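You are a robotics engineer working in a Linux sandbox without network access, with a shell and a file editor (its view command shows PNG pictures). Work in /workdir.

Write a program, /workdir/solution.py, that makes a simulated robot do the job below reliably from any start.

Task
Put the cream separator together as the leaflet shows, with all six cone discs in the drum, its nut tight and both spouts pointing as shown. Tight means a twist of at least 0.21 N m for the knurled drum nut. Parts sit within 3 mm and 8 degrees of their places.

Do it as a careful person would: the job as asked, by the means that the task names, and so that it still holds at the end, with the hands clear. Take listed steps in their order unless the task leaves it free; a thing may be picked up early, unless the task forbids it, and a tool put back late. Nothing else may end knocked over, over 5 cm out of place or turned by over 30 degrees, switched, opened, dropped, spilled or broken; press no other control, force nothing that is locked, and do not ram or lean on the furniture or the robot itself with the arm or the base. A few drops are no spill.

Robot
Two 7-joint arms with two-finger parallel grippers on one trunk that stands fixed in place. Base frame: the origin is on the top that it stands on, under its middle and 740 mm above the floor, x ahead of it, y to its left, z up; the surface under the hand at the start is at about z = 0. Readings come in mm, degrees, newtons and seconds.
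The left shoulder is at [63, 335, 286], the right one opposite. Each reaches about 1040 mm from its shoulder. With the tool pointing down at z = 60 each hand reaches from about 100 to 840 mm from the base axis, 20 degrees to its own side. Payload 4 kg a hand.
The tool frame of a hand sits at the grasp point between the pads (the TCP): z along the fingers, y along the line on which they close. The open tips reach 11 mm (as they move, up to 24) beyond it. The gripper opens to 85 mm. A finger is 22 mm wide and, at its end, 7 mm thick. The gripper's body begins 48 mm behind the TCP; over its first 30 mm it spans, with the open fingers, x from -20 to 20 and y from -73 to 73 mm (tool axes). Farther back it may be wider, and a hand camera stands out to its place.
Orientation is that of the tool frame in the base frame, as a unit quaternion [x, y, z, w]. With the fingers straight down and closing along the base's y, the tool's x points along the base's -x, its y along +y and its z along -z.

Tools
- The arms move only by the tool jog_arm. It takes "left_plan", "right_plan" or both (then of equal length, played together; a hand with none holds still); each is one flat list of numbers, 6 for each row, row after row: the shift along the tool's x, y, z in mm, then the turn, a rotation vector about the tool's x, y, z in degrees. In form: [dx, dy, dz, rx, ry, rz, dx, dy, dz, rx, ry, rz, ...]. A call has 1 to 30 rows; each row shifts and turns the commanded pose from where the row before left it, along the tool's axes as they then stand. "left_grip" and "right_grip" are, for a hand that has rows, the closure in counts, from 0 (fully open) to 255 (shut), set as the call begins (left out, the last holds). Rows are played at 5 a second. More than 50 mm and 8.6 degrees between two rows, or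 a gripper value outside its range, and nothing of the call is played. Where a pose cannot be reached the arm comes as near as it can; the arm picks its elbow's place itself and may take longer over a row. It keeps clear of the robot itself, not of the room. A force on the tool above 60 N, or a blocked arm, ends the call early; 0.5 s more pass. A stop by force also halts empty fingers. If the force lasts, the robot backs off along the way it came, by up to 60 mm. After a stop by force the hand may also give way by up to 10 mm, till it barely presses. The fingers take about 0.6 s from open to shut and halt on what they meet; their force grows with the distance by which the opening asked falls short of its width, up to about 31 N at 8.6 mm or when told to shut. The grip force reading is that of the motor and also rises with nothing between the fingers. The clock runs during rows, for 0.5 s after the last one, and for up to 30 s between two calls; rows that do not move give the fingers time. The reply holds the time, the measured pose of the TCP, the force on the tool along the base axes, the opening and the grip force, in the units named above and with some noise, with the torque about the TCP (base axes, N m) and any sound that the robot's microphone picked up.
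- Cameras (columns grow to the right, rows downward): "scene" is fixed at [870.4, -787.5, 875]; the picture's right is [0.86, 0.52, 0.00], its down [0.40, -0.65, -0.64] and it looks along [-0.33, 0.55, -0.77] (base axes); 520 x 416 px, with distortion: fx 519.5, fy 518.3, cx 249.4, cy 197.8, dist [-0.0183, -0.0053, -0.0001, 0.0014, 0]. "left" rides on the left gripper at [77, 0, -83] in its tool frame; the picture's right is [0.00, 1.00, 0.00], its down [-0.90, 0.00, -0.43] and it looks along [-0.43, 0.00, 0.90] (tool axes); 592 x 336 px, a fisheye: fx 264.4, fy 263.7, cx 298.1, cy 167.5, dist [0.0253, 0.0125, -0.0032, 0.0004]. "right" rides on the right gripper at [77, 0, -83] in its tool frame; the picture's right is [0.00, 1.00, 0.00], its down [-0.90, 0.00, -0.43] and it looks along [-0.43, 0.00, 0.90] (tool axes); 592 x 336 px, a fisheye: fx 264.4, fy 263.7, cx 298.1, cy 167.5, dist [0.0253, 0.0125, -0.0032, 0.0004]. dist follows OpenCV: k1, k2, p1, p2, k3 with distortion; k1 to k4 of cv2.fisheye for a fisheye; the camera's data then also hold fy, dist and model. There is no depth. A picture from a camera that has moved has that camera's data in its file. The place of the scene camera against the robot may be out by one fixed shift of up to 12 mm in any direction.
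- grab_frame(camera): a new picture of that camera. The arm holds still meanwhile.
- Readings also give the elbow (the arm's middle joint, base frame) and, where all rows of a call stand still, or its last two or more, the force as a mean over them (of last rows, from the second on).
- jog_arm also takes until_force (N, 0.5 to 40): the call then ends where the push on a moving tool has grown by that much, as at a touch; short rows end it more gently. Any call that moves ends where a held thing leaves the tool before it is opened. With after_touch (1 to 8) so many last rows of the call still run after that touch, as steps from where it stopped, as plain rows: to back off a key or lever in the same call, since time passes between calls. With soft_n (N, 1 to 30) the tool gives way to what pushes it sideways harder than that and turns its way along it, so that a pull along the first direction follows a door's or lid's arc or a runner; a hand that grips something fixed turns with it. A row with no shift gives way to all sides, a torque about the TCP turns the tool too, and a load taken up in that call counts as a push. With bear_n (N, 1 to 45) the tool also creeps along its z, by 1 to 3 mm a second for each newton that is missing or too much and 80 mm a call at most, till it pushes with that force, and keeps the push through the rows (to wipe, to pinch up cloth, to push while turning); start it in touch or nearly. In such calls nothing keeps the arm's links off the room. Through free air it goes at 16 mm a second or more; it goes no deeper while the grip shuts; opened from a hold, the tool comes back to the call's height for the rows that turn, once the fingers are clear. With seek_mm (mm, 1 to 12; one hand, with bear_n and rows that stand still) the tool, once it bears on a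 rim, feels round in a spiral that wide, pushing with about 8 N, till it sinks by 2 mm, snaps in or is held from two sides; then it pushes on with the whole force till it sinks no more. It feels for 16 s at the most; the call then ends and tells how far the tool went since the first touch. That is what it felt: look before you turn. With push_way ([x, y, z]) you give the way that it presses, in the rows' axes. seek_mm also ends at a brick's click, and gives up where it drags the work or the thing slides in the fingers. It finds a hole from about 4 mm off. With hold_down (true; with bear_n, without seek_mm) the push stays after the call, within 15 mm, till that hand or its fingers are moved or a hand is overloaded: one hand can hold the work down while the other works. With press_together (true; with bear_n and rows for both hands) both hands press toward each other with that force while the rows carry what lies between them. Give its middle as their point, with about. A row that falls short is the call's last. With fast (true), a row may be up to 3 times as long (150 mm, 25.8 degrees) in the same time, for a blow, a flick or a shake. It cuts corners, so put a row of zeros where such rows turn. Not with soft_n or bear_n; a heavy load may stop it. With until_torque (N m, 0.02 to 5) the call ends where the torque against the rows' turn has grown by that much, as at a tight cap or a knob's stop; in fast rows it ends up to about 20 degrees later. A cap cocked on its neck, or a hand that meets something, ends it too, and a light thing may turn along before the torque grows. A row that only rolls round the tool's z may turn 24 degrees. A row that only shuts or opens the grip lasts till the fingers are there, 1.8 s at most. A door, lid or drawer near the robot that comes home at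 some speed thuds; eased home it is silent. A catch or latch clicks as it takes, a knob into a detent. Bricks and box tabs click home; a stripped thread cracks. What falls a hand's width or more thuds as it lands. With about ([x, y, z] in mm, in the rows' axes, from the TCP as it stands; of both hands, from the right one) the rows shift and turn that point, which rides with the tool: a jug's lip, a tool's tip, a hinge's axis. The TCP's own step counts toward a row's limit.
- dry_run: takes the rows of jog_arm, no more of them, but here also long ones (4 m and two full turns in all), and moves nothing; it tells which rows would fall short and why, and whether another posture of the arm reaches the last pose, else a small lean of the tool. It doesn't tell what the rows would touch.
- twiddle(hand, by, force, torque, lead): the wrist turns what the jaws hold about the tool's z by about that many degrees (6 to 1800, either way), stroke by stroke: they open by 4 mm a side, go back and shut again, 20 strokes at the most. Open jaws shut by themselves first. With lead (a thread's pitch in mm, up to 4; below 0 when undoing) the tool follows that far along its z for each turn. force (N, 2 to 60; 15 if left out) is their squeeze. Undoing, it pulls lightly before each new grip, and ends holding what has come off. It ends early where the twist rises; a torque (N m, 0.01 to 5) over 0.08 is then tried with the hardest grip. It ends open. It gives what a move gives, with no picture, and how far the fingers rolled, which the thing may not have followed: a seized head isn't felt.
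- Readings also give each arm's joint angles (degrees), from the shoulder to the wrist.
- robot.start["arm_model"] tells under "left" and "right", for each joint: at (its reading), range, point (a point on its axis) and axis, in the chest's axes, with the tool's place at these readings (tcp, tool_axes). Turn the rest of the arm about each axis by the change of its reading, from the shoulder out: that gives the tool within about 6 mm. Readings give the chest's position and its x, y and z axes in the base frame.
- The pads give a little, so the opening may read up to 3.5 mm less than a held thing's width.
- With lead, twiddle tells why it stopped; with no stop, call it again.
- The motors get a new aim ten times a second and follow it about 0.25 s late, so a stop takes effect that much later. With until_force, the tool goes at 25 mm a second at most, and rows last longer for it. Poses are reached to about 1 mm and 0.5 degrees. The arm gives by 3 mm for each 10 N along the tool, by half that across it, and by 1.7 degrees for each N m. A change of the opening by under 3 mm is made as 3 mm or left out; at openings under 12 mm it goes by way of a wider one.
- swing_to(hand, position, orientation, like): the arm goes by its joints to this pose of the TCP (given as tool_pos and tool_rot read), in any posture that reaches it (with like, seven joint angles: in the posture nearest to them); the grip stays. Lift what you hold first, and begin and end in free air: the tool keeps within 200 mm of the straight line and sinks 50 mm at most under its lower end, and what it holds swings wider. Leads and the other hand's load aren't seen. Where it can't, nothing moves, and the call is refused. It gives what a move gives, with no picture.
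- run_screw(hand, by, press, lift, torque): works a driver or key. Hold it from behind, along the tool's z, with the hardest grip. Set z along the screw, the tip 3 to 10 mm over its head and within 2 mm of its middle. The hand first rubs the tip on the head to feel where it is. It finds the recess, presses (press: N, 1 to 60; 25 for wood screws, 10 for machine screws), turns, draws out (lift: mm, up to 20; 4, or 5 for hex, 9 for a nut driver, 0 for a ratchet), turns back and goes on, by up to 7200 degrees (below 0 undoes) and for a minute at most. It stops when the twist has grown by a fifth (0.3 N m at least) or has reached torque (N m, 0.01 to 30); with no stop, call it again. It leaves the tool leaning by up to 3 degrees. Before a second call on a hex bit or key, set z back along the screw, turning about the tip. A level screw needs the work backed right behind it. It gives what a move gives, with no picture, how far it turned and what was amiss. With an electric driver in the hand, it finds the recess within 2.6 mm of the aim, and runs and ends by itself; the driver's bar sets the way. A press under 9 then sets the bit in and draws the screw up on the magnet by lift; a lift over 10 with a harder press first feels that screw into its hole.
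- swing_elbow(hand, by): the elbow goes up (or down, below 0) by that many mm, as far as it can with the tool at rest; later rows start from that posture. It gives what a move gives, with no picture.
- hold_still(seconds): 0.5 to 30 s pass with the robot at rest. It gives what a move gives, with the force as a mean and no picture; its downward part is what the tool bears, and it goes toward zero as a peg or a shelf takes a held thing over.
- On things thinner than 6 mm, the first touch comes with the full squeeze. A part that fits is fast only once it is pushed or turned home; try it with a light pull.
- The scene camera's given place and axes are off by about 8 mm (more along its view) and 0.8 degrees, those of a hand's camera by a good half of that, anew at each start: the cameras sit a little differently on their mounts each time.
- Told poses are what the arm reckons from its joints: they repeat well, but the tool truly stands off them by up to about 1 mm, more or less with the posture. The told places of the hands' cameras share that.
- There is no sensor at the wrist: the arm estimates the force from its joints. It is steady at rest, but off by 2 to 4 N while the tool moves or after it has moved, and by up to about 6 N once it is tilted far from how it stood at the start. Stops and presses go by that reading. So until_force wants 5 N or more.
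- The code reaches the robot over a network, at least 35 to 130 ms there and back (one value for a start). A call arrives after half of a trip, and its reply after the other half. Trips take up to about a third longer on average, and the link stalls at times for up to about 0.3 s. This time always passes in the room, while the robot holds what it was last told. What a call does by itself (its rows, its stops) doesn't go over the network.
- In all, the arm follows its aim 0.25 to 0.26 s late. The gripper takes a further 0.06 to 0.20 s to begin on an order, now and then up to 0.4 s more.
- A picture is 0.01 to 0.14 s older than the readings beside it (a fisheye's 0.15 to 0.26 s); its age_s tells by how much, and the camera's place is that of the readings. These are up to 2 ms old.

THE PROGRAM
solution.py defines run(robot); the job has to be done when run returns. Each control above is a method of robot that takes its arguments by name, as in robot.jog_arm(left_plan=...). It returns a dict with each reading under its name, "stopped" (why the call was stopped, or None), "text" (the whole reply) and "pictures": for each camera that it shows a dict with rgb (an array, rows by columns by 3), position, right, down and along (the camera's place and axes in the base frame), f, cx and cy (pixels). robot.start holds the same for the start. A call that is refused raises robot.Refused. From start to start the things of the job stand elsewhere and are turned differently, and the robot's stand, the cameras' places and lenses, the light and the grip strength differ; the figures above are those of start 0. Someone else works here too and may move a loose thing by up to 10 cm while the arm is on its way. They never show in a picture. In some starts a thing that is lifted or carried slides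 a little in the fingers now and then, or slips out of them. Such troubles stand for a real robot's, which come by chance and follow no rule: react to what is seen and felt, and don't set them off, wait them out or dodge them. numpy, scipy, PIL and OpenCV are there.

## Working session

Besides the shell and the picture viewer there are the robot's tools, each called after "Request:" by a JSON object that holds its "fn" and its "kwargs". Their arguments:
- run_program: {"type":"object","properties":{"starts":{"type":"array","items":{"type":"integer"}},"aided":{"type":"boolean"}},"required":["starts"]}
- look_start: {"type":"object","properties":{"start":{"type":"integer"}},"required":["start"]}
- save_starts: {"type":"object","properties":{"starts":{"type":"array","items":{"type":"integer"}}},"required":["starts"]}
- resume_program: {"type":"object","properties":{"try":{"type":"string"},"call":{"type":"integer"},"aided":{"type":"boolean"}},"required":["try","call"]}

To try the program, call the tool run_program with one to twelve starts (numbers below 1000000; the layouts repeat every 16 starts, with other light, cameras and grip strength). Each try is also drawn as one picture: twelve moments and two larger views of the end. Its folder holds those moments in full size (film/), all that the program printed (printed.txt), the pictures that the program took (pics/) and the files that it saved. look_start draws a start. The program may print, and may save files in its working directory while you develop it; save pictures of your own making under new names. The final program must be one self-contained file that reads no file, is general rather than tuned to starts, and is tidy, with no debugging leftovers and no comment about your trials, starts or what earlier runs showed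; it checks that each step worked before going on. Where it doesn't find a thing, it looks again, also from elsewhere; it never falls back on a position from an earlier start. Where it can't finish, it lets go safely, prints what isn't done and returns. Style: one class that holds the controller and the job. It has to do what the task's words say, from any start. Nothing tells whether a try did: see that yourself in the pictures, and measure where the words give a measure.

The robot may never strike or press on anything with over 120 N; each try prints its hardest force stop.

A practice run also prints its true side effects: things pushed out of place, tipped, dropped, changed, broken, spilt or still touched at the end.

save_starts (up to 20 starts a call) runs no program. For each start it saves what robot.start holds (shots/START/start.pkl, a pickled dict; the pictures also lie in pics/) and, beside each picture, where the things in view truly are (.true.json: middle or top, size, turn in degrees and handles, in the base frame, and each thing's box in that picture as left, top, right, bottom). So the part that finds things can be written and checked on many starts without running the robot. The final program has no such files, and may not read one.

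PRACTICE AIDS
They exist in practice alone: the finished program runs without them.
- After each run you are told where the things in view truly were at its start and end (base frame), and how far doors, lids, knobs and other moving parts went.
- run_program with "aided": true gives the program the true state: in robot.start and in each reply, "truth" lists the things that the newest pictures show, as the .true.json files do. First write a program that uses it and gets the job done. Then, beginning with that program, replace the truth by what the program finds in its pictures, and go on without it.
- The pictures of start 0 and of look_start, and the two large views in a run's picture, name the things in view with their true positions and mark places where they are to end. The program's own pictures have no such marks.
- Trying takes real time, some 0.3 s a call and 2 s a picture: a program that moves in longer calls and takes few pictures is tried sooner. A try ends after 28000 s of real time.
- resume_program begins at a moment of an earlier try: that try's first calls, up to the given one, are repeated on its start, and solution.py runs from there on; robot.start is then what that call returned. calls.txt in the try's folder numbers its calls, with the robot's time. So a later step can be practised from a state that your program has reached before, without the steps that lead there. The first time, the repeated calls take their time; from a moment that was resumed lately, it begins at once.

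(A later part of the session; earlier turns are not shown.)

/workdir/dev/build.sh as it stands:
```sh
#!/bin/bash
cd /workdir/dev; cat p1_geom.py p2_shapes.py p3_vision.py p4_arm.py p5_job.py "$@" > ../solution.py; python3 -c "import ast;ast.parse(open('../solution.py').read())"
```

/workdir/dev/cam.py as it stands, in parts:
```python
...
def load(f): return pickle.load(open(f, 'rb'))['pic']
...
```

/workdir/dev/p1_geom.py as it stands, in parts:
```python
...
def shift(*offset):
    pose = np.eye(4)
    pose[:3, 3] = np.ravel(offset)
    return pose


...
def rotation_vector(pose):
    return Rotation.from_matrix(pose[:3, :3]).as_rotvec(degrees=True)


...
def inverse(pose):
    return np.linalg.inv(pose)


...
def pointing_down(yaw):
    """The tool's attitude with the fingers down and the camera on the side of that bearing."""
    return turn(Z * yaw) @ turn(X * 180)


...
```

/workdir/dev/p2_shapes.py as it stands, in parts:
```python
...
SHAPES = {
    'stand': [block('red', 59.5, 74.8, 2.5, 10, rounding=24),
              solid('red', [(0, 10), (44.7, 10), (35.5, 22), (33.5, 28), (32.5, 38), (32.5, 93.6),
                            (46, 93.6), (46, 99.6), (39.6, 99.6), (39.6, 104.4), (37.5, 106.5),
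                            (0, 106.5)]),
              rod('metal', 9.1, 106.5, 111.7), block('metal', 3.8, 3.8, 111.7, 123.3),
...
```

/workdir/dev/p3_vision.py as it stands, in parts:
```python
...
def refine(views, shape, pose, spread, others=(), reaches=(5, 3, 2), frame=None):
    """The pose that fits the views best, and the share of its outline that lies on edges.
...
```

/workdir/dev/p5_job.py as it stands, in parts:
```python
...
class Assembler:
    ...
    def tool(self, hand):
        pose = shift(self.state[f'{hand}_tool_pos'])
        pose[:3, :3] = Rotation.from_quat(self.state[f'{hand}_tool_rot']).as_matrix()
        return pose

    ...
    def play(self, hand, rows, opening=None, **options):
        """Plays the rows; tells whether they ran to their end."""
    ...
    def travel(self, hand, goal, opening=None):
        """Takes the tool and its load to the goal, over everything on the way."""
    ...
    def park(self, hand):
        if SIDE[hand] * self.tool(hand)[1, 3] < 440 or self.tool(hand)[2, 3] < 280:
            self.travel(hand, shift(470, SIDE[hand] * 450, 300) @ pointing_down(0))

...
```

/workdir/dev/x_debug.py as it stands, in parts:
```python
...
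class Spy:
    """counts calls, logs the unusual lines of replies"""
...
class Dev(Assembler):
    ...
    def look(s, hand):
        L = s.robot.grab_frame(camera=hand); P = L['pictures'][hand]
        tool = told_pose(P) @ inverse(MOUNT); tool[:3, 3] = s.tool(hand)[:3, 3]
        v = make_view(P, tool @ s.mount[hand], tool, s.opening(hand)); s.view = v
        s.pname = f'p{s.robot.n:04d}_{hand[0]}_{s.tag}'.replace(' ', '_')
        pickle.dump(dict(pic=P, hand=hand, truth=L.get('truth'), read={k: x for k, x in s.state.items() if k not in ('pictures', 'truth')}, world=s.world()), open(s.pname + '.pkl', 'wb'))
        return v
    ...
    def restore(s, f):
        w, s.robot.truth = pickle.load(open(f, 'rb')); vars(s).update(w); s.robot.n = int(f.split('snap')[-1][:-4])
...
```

View /workdir/v/a.png

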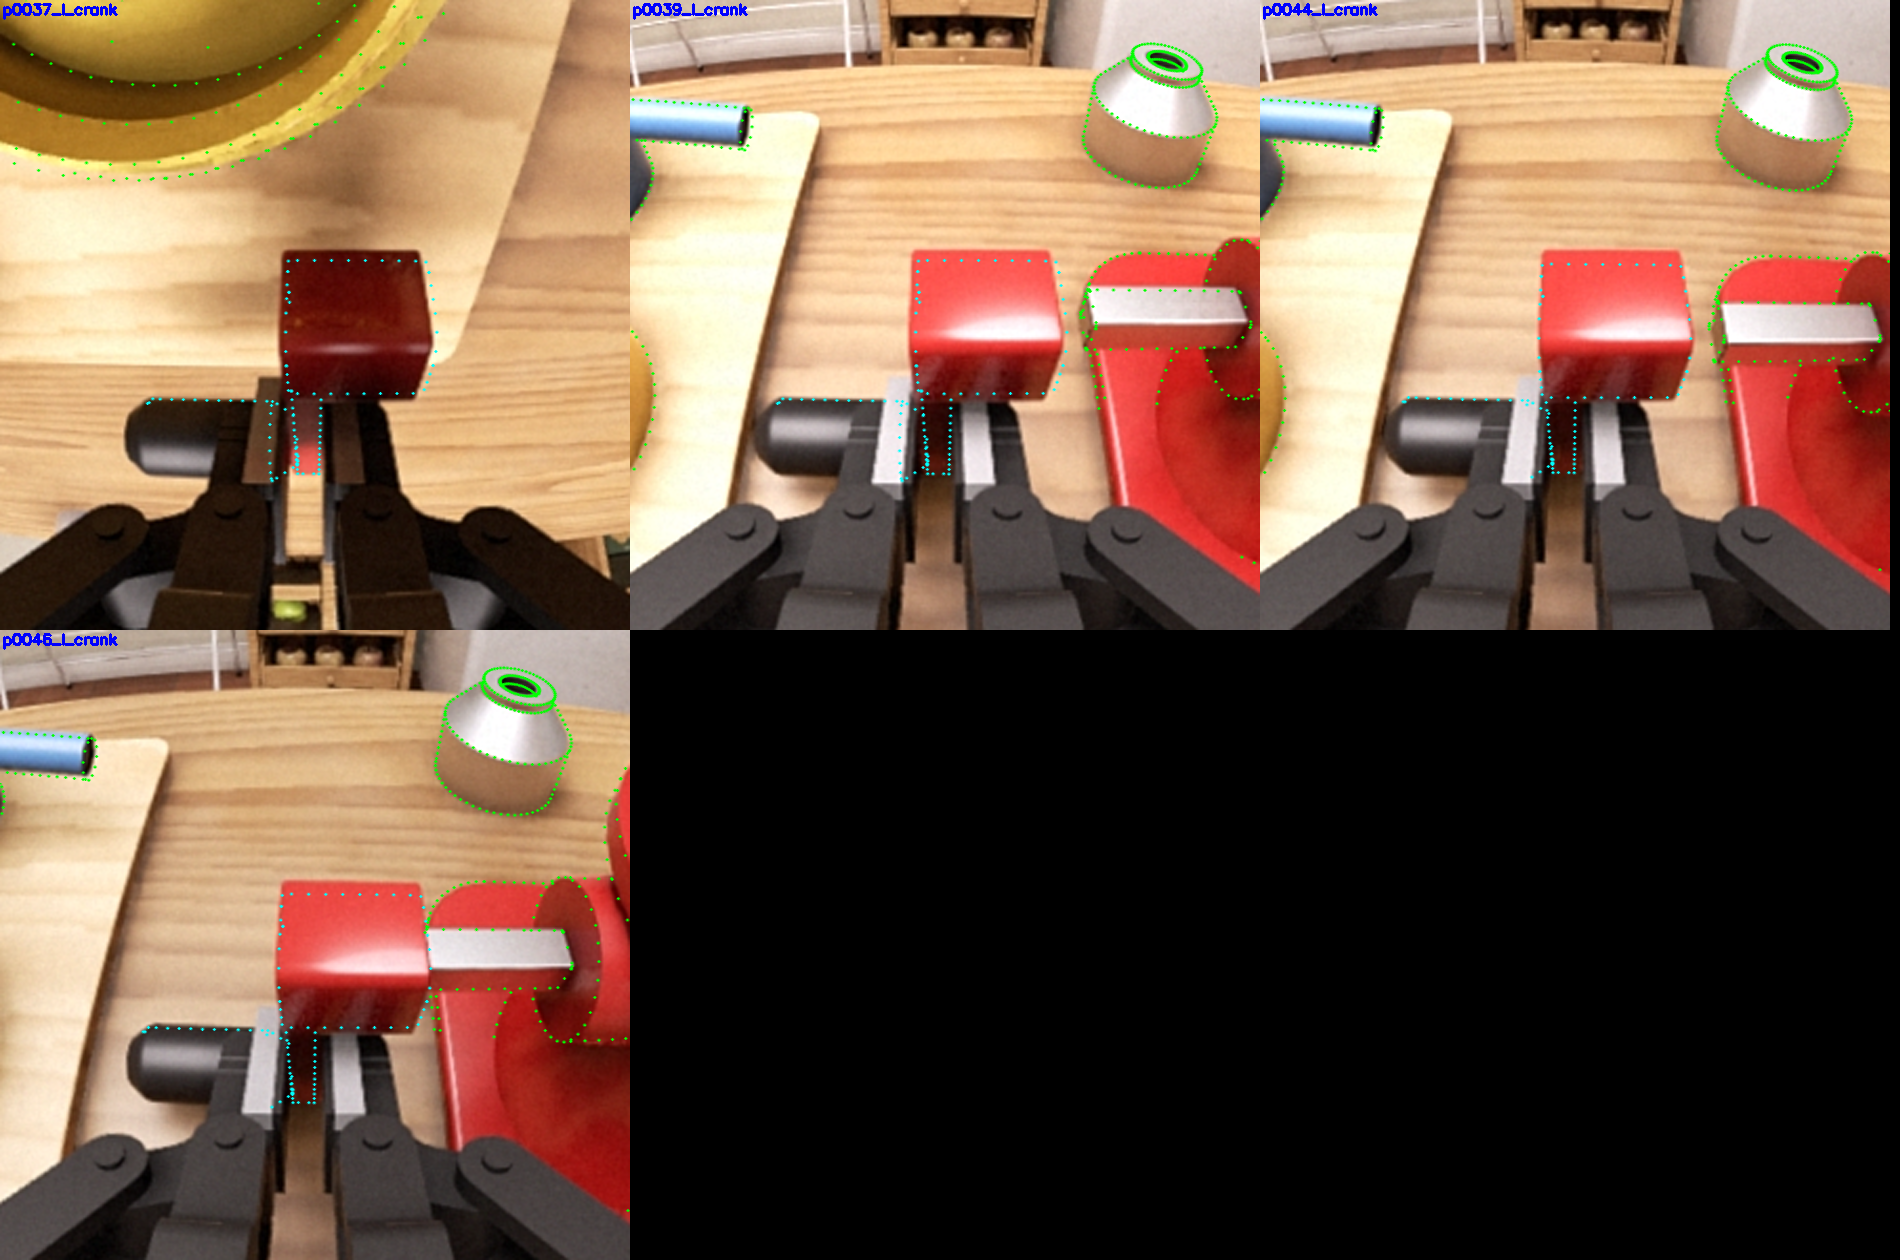

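```bash
cd /workdir/dev; cat > e7.py <<'EOF'
def run(robot):
    b = Dev(Spy(robot)); b.restore('/workdir/runs/009_start4/snap22.pkl'); b.park('left'); h = 'right'
    g = shift(520, -86, 260) @ pointing_down(28); b.travel(h, g)
    cmd = np.zeros(3)
    def rep(t):
        d = inverse(g) @ b.tool(h); print(t, 'cmd', cmd.round(1), 'err', (d[:3, 3] - cmd).round(1), rotation_vector(d).round(2), b.state[h + '_force'], round(b.state['time'], 1))
    def go(t, *rows, **k):
        nonlocal cmd
        b.play(h, [np.r_[r, 0, 0, 0] for r in rows], **k); cmd = cmd + np.sum(rows, 0); rep(t)
    rep('arr'); O = (0, 0, 0)
    go('still', O); go('still', O, O, O, O, O)
    for i in range(5): go('x+', (.3, 0, 0))
    for i in range(5): go('x-', (-.3, 0, 0))
    for i in range(5): go('y+', (0, .3, 0))
    for i in range(5): go('y-', (0, -.3, 0))
    go('x+3', (3, 0, 0)); go('x-3', (-3, 0, 0)); go('y+3', (0, 3, 0)); go('y-3', (0, -3, 0))
    for i in range(4): go('down', *[(0, 0, 5)] * 3, until_force=7)
    go('up', (0, 0, -30), (0, 0, -30))
    for i in range(3): go('down', (0, 0, 3), until_force=7)
    go('still', O, O, O, O, O)
    for a in (1, 2):
        go('shake', (a, 0, 0), (-a, a, 0), (-a*.8, -a, 0), (a*.8, -a*.7, 0), (a*.5, a*.7, 0), (-a*.5, a*.3, 0), (0, -a*.3, 0))
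EOF
./build.sh x_debug.py e7.py; tail -30 ../runs/009_start4/calls.txt | cut -c1-200
```

```text
17 39.6 s jog_arm
18 39.7 s grab_frame
19 44.3 s jog_arm
20 44.3 s grab_frame
21 48.1 s jog_arm
22 48.2 s grab_frame
23 52.2 s jog_arm
24 52.4 s grab_frame
25 53.6 s jog_arm
26 54.6 s jog_arm
27 55.6 s jog_arm
28 56.5 s jog_arm
29 57.5 s jog_arm
30 58.7 s jog_arm
31 59.6 s jog_arm
32 60.6 s jog_arm
33 61.6 s jog_arm
34 62.5 s jog_arm
35 63.7 s jog_arm
36 64.9 s jog_arm
37 65.0 s grab_frame
38 68.5 s jog_arm
39 68.6 s grab_frame
40 69.6 s jog_arm
41 70.6 s jog_arm
42 71.6 s jog_arm
43 72.6 s jog_arm
44 72.7 s grab_frame
45 74.2 s jog_arm
46 74.3 s grab_frame
```

Request:
{"fn": "resume_program", "kwargs": {"try": "009_start4", "call": 22, "aided": true}}

```text
start 4: the program ran to its end; ended at 89 s after 39 calls; force stops 0; side effects: none; picture: runs/010_start4/film.png
truly, at the start (base frame, mm): separator stand middle [520.0, -75.0, 62.0], turned 90.0 degrees; crank middle [423.0, 149.0, 21.0], turned 88.0 degrees; drum bottom middle [471.0, -413.0, 52.0], turned 47.0 degrees; sealing ring middle [515.0, -321.0, 24.0], turned 90.0 degrees; cone disc middle [676.0, -406.0, 29.0], turned 90.0 degrees; cone disc middle [675.0, -321.0, 29.0], turned 90.0 degrees; cone disc middle [675.0, -236.0, 29.0], turned 90.0 degrees; cone disc middle [596.0, -406.0, 29.0], turned 90.0 degrees; cone disc middle [595.0, -321.0, 29.0], turned 90.0 degrees; cone disc middle [595.0, -236.0, 29.0], turned 90.0 degrees; drum hood middle [673.0, -75.0, 25.0], turned 31.0 degrees; skim milk spout middle [632.0, 171.0, 44.0], turned 38.0 degrees; cream spout middle [527.0, 180.0, 31.0], turned 138.0 degrees; float chamber middle [653.0, 369.0, 31.0], turned -144.0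 degrees; float middle [410.0, -288.0, 24.0], turned 84.0 degrees; milk tank middle [446.0, 314.0, 53.0], turned 88.0 degrees
truly, at the end (base frame, mm): separator stand middle [520.0, -75.0, 62.0], turned 90.0 degrees; crank middle [423.0, 149.0, 21.0], turned 88.0 degrees; drum bottom middle [471.0, -413.0, 52.0], turned 47.0 degrees; sealing ring middle [515.0, -321.0, 24.0], turned 90.0 degrees; cone disc middle [676.0, -406.0, 29.0], turned 90.0 degrees; cone disc middle [675.0, -321.0, 29.0], turned 90.0 degrees; cone disc middle [675.0, -236.0, 29.0], turned 90.0 degrees; cone disc middle [596.0, -406.0, 29.0], turned 90.0 degrees; cone disc middle [595.0, -321.0, 29.0], turned 90.0 degrees; cone disc middle [595.0, -236.0, 29.0], turned 90.0 degrees; drum hood middle [673.0, -75.0, 25.0], turned 31.0 degrees; skim milk spout middle [632.0, 171.0, 44.0], turned 38.0 degrees; cream spout middle [527.0, 180.0, 31.0], turned 138.0 degrees; float chamber middle [653.0, 369.0, 31.0], turned -144.0 degrees; float middle [410.0, -288.0, 24.0], turned 84.0 degrees; milk tank middle [446.0, 314.0, 53.0], turned 88.0 degrees
0. ] err [ 0.7 -0.1  0.6] [-0.11 -0.03  0.12] [-0.1, -1.6, -0.3] 61.4
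x- cmd [0.9 0.  0. ] err [ 1.  -0.1  0.6] [-0.11 -0.03  0.12] [0.0, -1.6, -0.2] 62.2
x- cmd [0.6 0.  0. ] err [0.3 0.2 0.7] [-0.11 -0.03  0.12] [0.0, -2.0, -0.4] 63.0
x- cmd [0.3 0.  0. ] err [0.6 0.2 0.7] [-0.11 -0.03  0.12] [0.0, -2.0, -0.5] 63.7
x- cmd [-0.  0.  0.] err [0.9 0.2 0.7] [-0.11 -0.03  0.12] [0.0, -1.9, -0.5] 64.5
y+ cmd [-0.   0.3  0. ] err [ 0.9 -0.1  0.7] [-0.11 -0.03  0.12] [0.1, -2.0, -0.4] 65.3
y+ cmd [-0.   0.6  0. ] err [-0.1 -0.1  1. ] [-0.11 -0.03  0.12] [0.2, -1.8, -0.8] 66.1
y+ cmd [-0.   0.9  0. ] err [-0.1 -0.3  0.6] [-0.11 -0.03  0.12] [0.3, -2.0, -0.7] 66.8
y+ cmd [-0.   1.2  0. ] err [0.  0.4 0.7] [-0.11 -0.03  0.12] [0.1, -1.8, -0.6] 67.6
y+ cmd [-0.   1.5  0. ] err [ 0.  -0.   0.9] [-0.11 -0.03  0.12] [0.0, -2.0, -0.6] 68.4
y- cmd [-0.   1.2  0. ] err [0.  0.3 0.8] [-0.11 -0.03  0.12] [0.0, -1.9, -0.6] 69.1
y- cmd [-0.   0.9  0. ] err [0.  0.6 0.8] [-0.11 -0.03  0.12] [0.0, -1.9, -0.7] 69.9
y- cmd [-0.   0.6  0. ] err [-0.2 -0.2  0.7] [-0.11 -0.03  0.12] [0.1, -1.7, -0.3] 70.7
y- cmd [-0.   0.3  0. ] err [-0.2  0.3  0.6] [-0.11 -0.03  0.12] [0.1, -1.8, -0.3] 71.5
y- cmd [-0. -0.  0.] err [0.7 0.2 0.7] [-0.11 -0.03  0.12] [0.7, -1.3, 0.0] 72.2
x+3 cmd [ 3. -0.  0.] err [0.2 0.4 1.1] [-0.11 -0.03  0.12] [-0.6, -0.8, -0.1] 73.0
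x-3 cmd [ 0. -0.  0.] err [0.8 0.4 0.9] [-0.11 -0.03  0.12] [0.4, -0.6, -0.1] 73.8
y+3 cmd [0. 3. 0.] err [ 0.7 -0.4  1. ] [-0.11 -0.03  0.12] [0.2, -0.1, -0.3] 74.6
y-3 cmd [0. 0. 0.] err [0.1 0.  1.4] [-0.11 -0.03  0.12] [0.4, -1.3, 0.2] 75.3
down cmd [ 0.  0. 15.] err [ 0.4 -0.1  1.6] [-0.11 -0.03  0.12] [1.2, -0.6, 1.1] 76.5
down cmd [ 0.  0. 30.] err [-0.4  0.1  1. ] [-0.11 -0.03  0.12] [2.3, -0.1, 1.9] 77.7
down cmd [ 0.  0. 45.] err [ 0.3 -0.1  0.9] [-0.11 -0.03  0.12] [0.9, -0.6, 1.1] 78.9
down cmd [ 0.  0. 60.] err [ 0.3 -0.1  1. ] [-0.11 -0.03  0.12] [2.2, -1.1, 1.6] 80.0
up cmd [0. 0. 0.] err [-0.4  0.3  0.1] [-0.14  0.08  0.12] [1.0, 0.3, 2.6] 81.0
down cmd [0. 0. 3.] err [0.7 0.2 0.7] [-0.11 -0.03  0.12] [1.2, 0.9, 2.5] 81.8
down cmd [0. 0. 6.] err [0.1 0.2 1.1] [-0.11 -0.03  0.12] [1.2, 0.1, 2.6] 82.6
down cmd [0. 0. 9.] err [0.3 0.4 0.3] [-0.11 -0.03  0.12] [1.1, -0.3, 3.0] 83.4
still cmd [0. 0. 9.] err [0.4 0.3 0.2] [-0.11 -0.03  0.12] [1.4, -0.1, 3.0] 84.9
shake cmd [0. 0. 9.] err [0.4 0.3 0.8] [-0.11 -0.03  0.12] [1.6, -1.4, -0.3] 86.9
shake cmd [0. 0. 9.] err [0.3 0.4 0.9] [-0.11 -0.03  0.12] [0.9, -1.4, 0.0] 88.9
```

```bash
cd /workdir/dev; head -10 ../runs/010_start4/printed.txt; python3 - <<'EOF'
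import pickle
d=pickle.load(open('../runs/009_start4/p0044_l_crank.pkl','rb')); print(d['read']['text']); print({k:v for k,v in d['pic'].items() if k!='rgb'})
EOF
cat > e7.py <<'EOF'
def run(robot):
    b = Dev(Spy(robot)); b.restore('/workdir/runs/009_start4/snap22.pkl'); b.park('left'); h = 'right'
    g = shift(520, -86, 200) @ pointing_down(28); b.travel(h, g)
    cmd = np.zeros(3); q0 = np.array(b.state[h + '_joint angles']); out = open('log.txt', 'w')
    def rep(t, pic):
        d = inverse(g) @ b.tool(h); e = ''
        if pic:
            v = b.look(h); p, sc = refine([v], SHAPES['stand'], b.stand[h], (2, 2, 2, .02, .02, .2)); e = ((b.stand[h] - p)[:3, 3] @ g[:3, :3]).round(2)
        print(t, 'cmd', cmd.round(1), 'got', d[:3, 3].round(1), (np.array(b.state[h + '_joint angles']) - q0).round(1), 'seen-told', e, file=out)
    def go(t, *rows, pic=False, **k):
        nonlocal cmd
        b.play(h, [np.r_[r, 0, 0, 0] for r in rows], **k); cmd = cmd + np.sum(rows, 0); rep(t, pic)
    rep('arr', True); O = (0, 0, 0)
    for i in range(12): go('x+', (.25, 0, 0), pic=True)
    for i in range(3): b.state = b.robot.hold_still(seconds=3); rep('hold', False)
    for i in range(6): go('x-', (-.25, 0, 0), O, O, O, O, O)
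    for i in range(8): go('y+', (0, .25, 0), pic=i % 2)
    for i in range(6): go('dither', (0, 0, -3), (.25, 0, 3))
    for i in range(6): go('roll', (.25, 0, 0), soft_n=20)
    out.close()
EOF
./build.sh x_debug.py e7.py
```

```text
arr cmd [0. 0. 0.] err [ 0.2 -0.1  0.9] [-0.11 -0.03  0.12] [0.2, -2.2, -0.2] 54.5
still cmd [0. 0. 0.] err [0.1 0.  0.7] [-0.11 -0.03  0.12] [0.2, -1.9, 0.0] 55.2
still cmd [0. 0. 0.] err [0.1 0.  0.8] [-0.11 -0.03  0.12] [0.1, -1.9, 0.0] 56.8
x+ cmd [0.3 0.  0. ] err [-0.2  0.   0.8] [-0.11 -0.03  0.12] [0.0, -1.9, 0.1] 57.6
x+ cmd [0.6 0.  0. ] err [ 0.3 -0.3  0.7] [-0.11 -0.03  0.12] [0.1, -2.2, 0.0] 58.4
x+ cmd [0.9 0.  0. ] err [-0.  -0.3  0.7] [-0.11 -0.03  0.12] [0.0, -2.1, 0.0] 59.1
x+ cmd [1.2 0.  0. ] err [-0.3 -0.3  0.7] [-0.11 -0.03  0.12] [0.0, -2.0, -0.1] 59.9
x+ cmd [1.5 0.  0. ] err [ 0.5 -0.1  0.8] [-0.11 -0.03  0.12] [-0.2, -1.6, -0.1] 60.7
x- cmd [1.2 0.  0. ] err [ 0.7 -0.1  0.6] [-0.11 -0.03  0.12] [-0.1, -1.6, -0.3] 61.4
x- cmd [0.9 0.  0. ] err [ 1.  -0.1  0.6] [-0.11 -0.03  0.12] [0.0, -1.6, -0.2] 62.2
time: 72.6
left_tool_pos: [499.6, 23.8, 52.8]
left_tool_rot: [0.863, 0.002, 0.505, 0.002]
left_force: [-0.3, 1.7, -2.9]
left_wrist_torque: [-0.24, -0.19, -0.21]
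left_opening: 7.9
left_finger_force: 25.1
left_joint angles: [98.6, 72.8, 54.6, 125.1, -24.3, -21.2, -58.6]
left_elbow: [6.9, -69.8, 406.0]
right_tool_pos: [470.5, -449.8, 299.8]
right_tool_rot: [1.0, 0.002, 0.0, -0.001]
right_force: [0.8, 1.4, -0.7]
right_wrist_torque: [-0.13, 0.08, 0.03]
right_opening: 85.1
right_finger_force: 0.0
right_joint angles: [-12.6, 16.9, 5.4, 87.6, -1.7, 75.5, 18.3]
right_elbow: [179.1, -362.0, 687.8]
left joints allow a turn about the tool's z of: [60.0, -210.0]
chest position: [0.0, 0.0, 285.7]
chest axes: [[1.0, 0.0, 0.0], [0.0, 1.0, 0.0], [0.0, 0.0, 1.0]]
{'position': array([464.6,  25.8, 160. ]), 'right': array([ 1.0e-04, -1.0e+00,  5.6e-03]), 'down': array([-0.8177, -0.0033, -0.5756]), 'along': array([ 0.5756, -0.0045, -0.8177]), 'f': 264.4, 'cx': 298.1, 'cy': 167.5, 'fy': 263.7, 'dist': array([ 0.0253,  0.0125, -0.0032,  0.0004]), 'model': 'fisheye', 'age_s': 0.239}
```

Request:
{"fn": "resume_program", "kwargs": {"try": "009_start4", "call": 22}}

```text
start 4: the program ran to its end; ended at 104 s after 60 calls; force stops 0; side effects: none; picture: runs/011_start4/film.png
truly, at the start (base frame, mm): separator stand middle [520.0, -75.0, 62.0], turned 90.0 degrees; crank middle [423.0, 149.0, 21.0], turned 88.0 degrees; drum bottom middle [471.0, -413.0, 52.0], turned 47.0 degrees; sealing ring middle [515.0, -321.0, 24.0], turned 90.0 degrees; cone disc middle [676.0, -406.0, 29.0], turned 90.0 degrees; cone disc middle [675.0, -321.0, 29.0], turned 90.0 degrees; cone disc middle [675.0, -236.0, 29.0], turned 90.0 degrees; cone disc middle [596.0, -406.0, 29.0], turned 90.0 degrees; cone disc middle [595.0, -321.0, 29.0], turned 90.0 degrees; cone disc middle [595.0, -236.0, 29.0], turned 90.0 degrees; drum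 hood middle [673.0, -75.0, 25.0], turned 31.0 degrees; skim milk spout middle [632.0, 171.0, 44.0], turned 38.0 degrees; cream spout middle [527.0, 180.0, 31.0], turned 138.0 degrees; float chamber middle [653.0, 369.0, 31.0], turned -144.0 degrees; float middle [410.0, -288.0, 24.0], turned 84.0 degrees; milk tank middle [446.0, 314.0, 53.0], turned 88.0 degrees
truly, at the end (base frame, mm): separator stand middle [520.0, -75.0, 62.0], turned 90.0 degrees; crank middle [423.0, 149.0, 21.0], turned 88.0 degrees; drum bottom middle [471.0, -413.0, 52.0], turned 47.0 degrees; sealing ring middle [515.0, -321.0, 24.0], turned 90.0 degrees; cone disc middle [676.0, -406.0, 29.0], turned 90.0 degrees; cone disc middle [675.0, -321.0, 29.0], turned 90.0 degrees; cone disc middle [675.0, -236.0, 29.0], turned 90.0 degrees; cone disc middle [596.0, -406.0, 29.0], turned 90.0 degrees; cone disc middle [595.0, -321.0, 29.0], turned 90.0 degrees; cone disc middle [595.0, -236.0, 29.0], turned 90.0 degrees; drum hood middle [673.0, -75.0, 25.0], turned 31.0 degrees; skim milk spout middle [632.0, 171.0, 44.0], turned 38.0 degrees; cream spout middle [527.0, 180.0, 31.0], turned 138.0 degrees; float chamber middle [653.0, 369.0, 31.0], turned -144.0 degrees; float middle [410.0, -288.0, 24.0], turned 84.0 degrees; milk tank middle [446.0, 314.0, 53.0], turned 88.0 degrees
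```

```bash
cat /workdir/runs/011_start4/log.txt
```

```text
arr cmd [0. 0. 0.] got [0.5 0.4 1.8] [0. 0. 0. 0. 0. 0. 0.] seen-told [ 0.04 -0.09  0.7 ]
x+ cmd [0.2 0.  0. ] got [0.5 0.3 1.1] [ 0.   0.   0.   0.   0.   0.1 -0.1] seen-told [ 0.07 -0.03  0.36]
x+ cmd [0.5 0.  0. ] got [0.5 0.3 1.2] [ 0.   0.   0.   0.   0.   0.1 -0.1] seen-told [ 0.04 -0.04  0.36]
x+ cmd [0.8 0.  0. ] got [0.8 1.3 1.5] [-0.1  0.   0.  -0.1  0.   0.1  0.1] seen-told [ 0.18  0.   -0.01]
x+ cmd [1. 0. 0.] got [1.9 0.8 1.3] [-0.1  0.2  0.  -0.3  0.   0.2  0. ] seen-told [0.07 0.14 0.31]
x+ cmd [1.2 0.  0. ] got [1.8 0.9 1.4] [-0.1  0.2  0.  -0.3  0.   0.2  0. ] seen-told [0.03 0.04 0.39]
x+ cmd [1.5 0.  0. ] got [1.8 0.9 1.4] [-0.1  0.2  0.  -0.3  0.   0.2  0. ] seen-told [0.03 0.04 0.38]
x+ cmd [1.8 0.  0. ] got [1.8 0.9 1.4] [-0.1  0.2  0.  -0.3  0.   0.2  0. ] seen-told [0.05 0.04 0.4 ]
x+ cmd [2. 0. 0.] got [1.8 0.9 1.4] [-0.1  0.2  0.  -0.3  0.   0.2  0. ] seen-told [0.03 0.04 0.4 ]
x+ cmd [2.2 0.  0. ] got [2.6 0.6 1.4] [ 0.   0.3  0.1 -0.5  0.   0.3  0. ] seen-told [0.48 0.08 0.06]
x+ cmd [2.5 0.  0. ] got [2.4 0.8 1.2] [ 0.   0.2  0.1 -0.4  0.   0.3  0. ] seen-told [0.12 0.02 0.39]
x+ cmd [2.8 0.  0. ] got [2.4 0.8 1.3] [ 0.   0.2  0.1 -0.4  0.   0.3  0. ] seen-told [0.11 0.03 0.41]
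x+ cmd [3. 0. 0.] got [2.4 0.8 1.3] [ 0.   0.2  0.1 -0.4  0.   0.3  0. ] seen-told [0.11 0.03 0.42]
hold cmd [3. 0. 0.] got [2.4 0.8 1.3] [ 0.   0.2  0.1 -0.4  0.   0.3  0. ] seen-told 
hold cmd [3. 0. 0.] got [2.5 0.9 1.3] [ 0.   0.2  0.1 -0.4  0.   0.3  0. ] seen-told 
hold cmd [3. 0. 0.] got [2.5 0.9 1.3] [ 0.   0.2  0.1 -0.4  0.   0.3  0. ] seen-told 
x- cmd [2.8 0.  0. ] got [2.4 0.8 1.3] [ 0.   0.2  0.1 -0.4  0.   0.3  0. ] seen-told 
x- cmd [2.5 0.  0. ] got [2.4 0.8 1.3] [ 0.   0.2  0.1 -0.4  0.   0.3  0. ] seen-told 
x- cmd [2.2 0.  0. ] got [2.5 0.9 1.3] [ 0.   0.2  0.1 -0.4  0.   0.3  0. ] seen-told 
x- cmd [2. 0. 0.] got [2.4 0.8 1.3] [ 0.   0.2  0.1 -0.4  0.   0.3  0. ] seen-told 
x- cmd [1.8 0.  0. ] got [2.5 0.9 1.3] [ 0.   0.2  0.1 -0.4  0.   0.3  0. ] seen-told 
x- cmd [1.5 0.  0. ] got [2.4 0.8 1.3] [ 0.   0.2  0.1 -0.4  0.   0.3  0. ] seen-told 
y+ cmd [1.5 0.2 0. ] got [1.3 1.2 1.3] [-0.1  0.1  0.  -0.2  0.   0.2  0. ] seen-told 
y+ cmd [1.5 0.5 0. ] got [1.3 1.2 1.2] [-0.1  0.1  0.  -0.2  0.   0.2  0. ] seen-told [ 0.31 -0.    0.31]
y+ cmd [1.5 0.8 0. ] got [1.3 1.2 1.2] [-0.1  0.1  0.  -0.2  0.   0.2  0. ] seen-told 
y+ cmd [1.5 1.  0. ] got [1.3 1.2 1.2] [-0.1  0.1  0.  -0.2  0.   0.2  0. ] seen-told [0.3  0.02 0.38]
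y+ cmd [1.5 1.2 0. ] got [1.3 1.2 1.2] [-0.1  0.1  0.  -0.2  0.   0.2  0. ] seen-told 
y+ cmd [1.5 1.5 0. ] got [1.9 2.  1.3] [-0.2  0.2  0.1 -0.3  0.   0.2  0.2] seen-told [0.07 0.17 0.39]
y+ cmd [1.5 1.8 0. ] got [1.9 1.9 1.2] [-0.2  0.2  0.1 -0.3  0.   0.2  0.2] seen-told 
y+ cmd [1.5 2.  0. ] got [1.9 2.  1.2] [-0.2  0.2  0.1 -0.3  0.   0.2  0.2] seen-told [0.06 0.13 0.42]
dither cmd [1.8 2.  0. ] got [1.6 2.  1.2] [-0.2  0.1  0.1 -0.3  0.   0.2  0.2] seen-told 
dither cmd [2. 2. 0.] got [2.4 1.7 0.8] [-0.2  0.2  0.1 -0.5  0.   0.4  0.1] seen-told 
dither cmd [2.2 2.  0. ] got [2.5 1.8 0.8] [-0.2  0.2  0.1 -0.5  0.   0.3  0.1] seen-told 
dither cmd [2.5 2.  0. ] got [2.2 1.8 0.7] [-0.2  0.2  0.1 -0.5  0.   0.3  0.1] seen-told 
dither cmd [2.8 2.  0. ] got [3.5 2.8 1.3] [-0.2  0.4  0.1 -0.7  0.   0.4  0.2] seen-told 
dither cmd [3. 2. 0.] got [2.5 1.9 0.4] [-0.2  0.2  0.1 -0.5  0.   0.4  0.1] seen-told 
roll cmd [3.2 2.  0. ] got [2.5 1.9 0.4] [-0.2  0.2  0.1 -0.5  0.   0.4  0.2] seen-told 
roll cmd [3.5 2.  0. ] got [2.5 1.9 0.4] [-0.2  0.2  0.1 -0.5  0.   0.4  0.2] seen-told 
roll cmd [3.8 2.  0. ] got [3.7 2.3 1.7] [-0.2  0.4  0.1 -0.7  0.   0.4  0.2] seen-told 
roll cmd [4. 2. 0.] got [3.7 2.3 1.6] [-0.2  0.4  0.1 -0.7  0.   0.4  0.2] seen-told 
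roll cmd [4.2 2.  0. ] got [3.7 2.3 1.6] [-0.2  0.4  0.1 -0.7  0.   0.4  0.2] seen-told 
roll cmd [4.5 2.  0. ] got [3.7 2.3 1.6] [-0.2  0.4  0.1 -0.7  0.   0.4  0.2] seen-told 
```

```bash
cd /workdir; ls -la dev; wc -l dev/p*.py
```

```text
total 192
drwxr-xr-x 2 agent agent  4096 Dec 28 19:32 .
drwxr-xr-x 8 agent agent  4096 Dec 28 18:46 ..
-rw-r--r-- 1 agent agent  4448 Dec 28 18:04 base.py
-rwxr-xr-x 1 agent agent   178 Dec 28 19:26 build.sh
-rw-r--r-- 1 agent agent  2147 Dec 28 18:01 cam.py
-rw-r--r-- 1 agent agent   679 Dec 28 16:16 e1.py
-rw-r--r-- 1 agent agent   526 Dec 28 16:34 e2.py
-rw-r--r-- 1 agent agent  2407 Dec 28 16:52 e3.py
-rw-r--r-- 1 agent agent  2226 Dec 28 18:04 e4.py
-rw-r--r-- 1 agent agent  1914 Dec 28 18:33 e5.py
-rw-r--r-- 1 agent agent  1051 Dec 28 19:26 e6.py
-rw-r--r-- 1 agent agent  1244 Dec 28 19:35 e7.py
-rw-r--r-- 1 agent agent  3212 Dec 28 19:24 fitgeo.py
-rw-r--r-- 1 agent agent  1814 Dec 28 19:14 g_drum.py
-rw-r--r-- 1 agent agent  2274 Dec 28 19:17 g_left.py
-rw-r--r-- 1 agent agent  1629 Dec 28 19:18 g_rest.py
-rw-r--r-- 1 agent agent  1797 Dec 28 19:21 g_stand.py
-rw-r--r-- 1 agent agent  1490 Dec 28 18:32 lab.py
-rw-r--r-- 1 agent agent  2094 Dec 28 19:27 mock.py
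-rw-r--r-- 1 agent agent   540 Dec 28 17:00 mont.py
-rw-r--r-- 1 agent agent   256 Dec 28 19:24 mount4_l.npy
-rw-r--r-- 1 agent agent   256 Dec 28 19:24 mount4_r.npy
-rw-r--r-- 1 agent agent 12462 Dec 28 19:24 mounts.pkl
-rw-r--r-- 1 agent agent  3593 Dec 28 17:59 offcal.py
-rw-r--r-- 1 agent agent  7904 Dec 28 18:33 p1_geom.py
-rw-r--r-- 1 agent agent  3738 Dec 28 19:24 p2_shapes.py
-rw-r--r-- 1 agent agent  8541 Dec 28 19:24 p3_vision.py
-rw-r--r-- 1 agent agent  3993 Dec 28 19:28 p4_arm.py
-rw-r--r-- 1 agent agent 13123 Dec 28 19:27 p5_job.py
-rw-r--r-- 1 agent agent  1502 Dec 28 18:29 prof.py
-rw-r--r-- 1 agent agent  1864 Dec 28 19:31 pv.py
-rw-r--r-- 1 agent agent   592 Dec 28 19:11 t1.py
-rw-r--r-- 1 agent agent   646 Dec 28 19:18 t2.py
-rw-r--r-- 1 agent agent  1082 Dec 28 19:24 t3.py
-rw-r--r-- 1 agent agent  1058 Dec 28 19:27 t4.py
-rw-r--r-- 1 agent agent  3130 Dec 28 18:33 x_base.py
-rw-r--r-- 1 agent agent  4531 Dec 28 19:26 x_debug.py
  193 dev/p1_geom.py
   65 dev/p2_shapes.py
  182 dev/p3_vision.py
   96 dev/p4_arm.py
  271 dev/p5_job.py
   35 dev/prof.py
   28 dev/pv.py
  870 total
```

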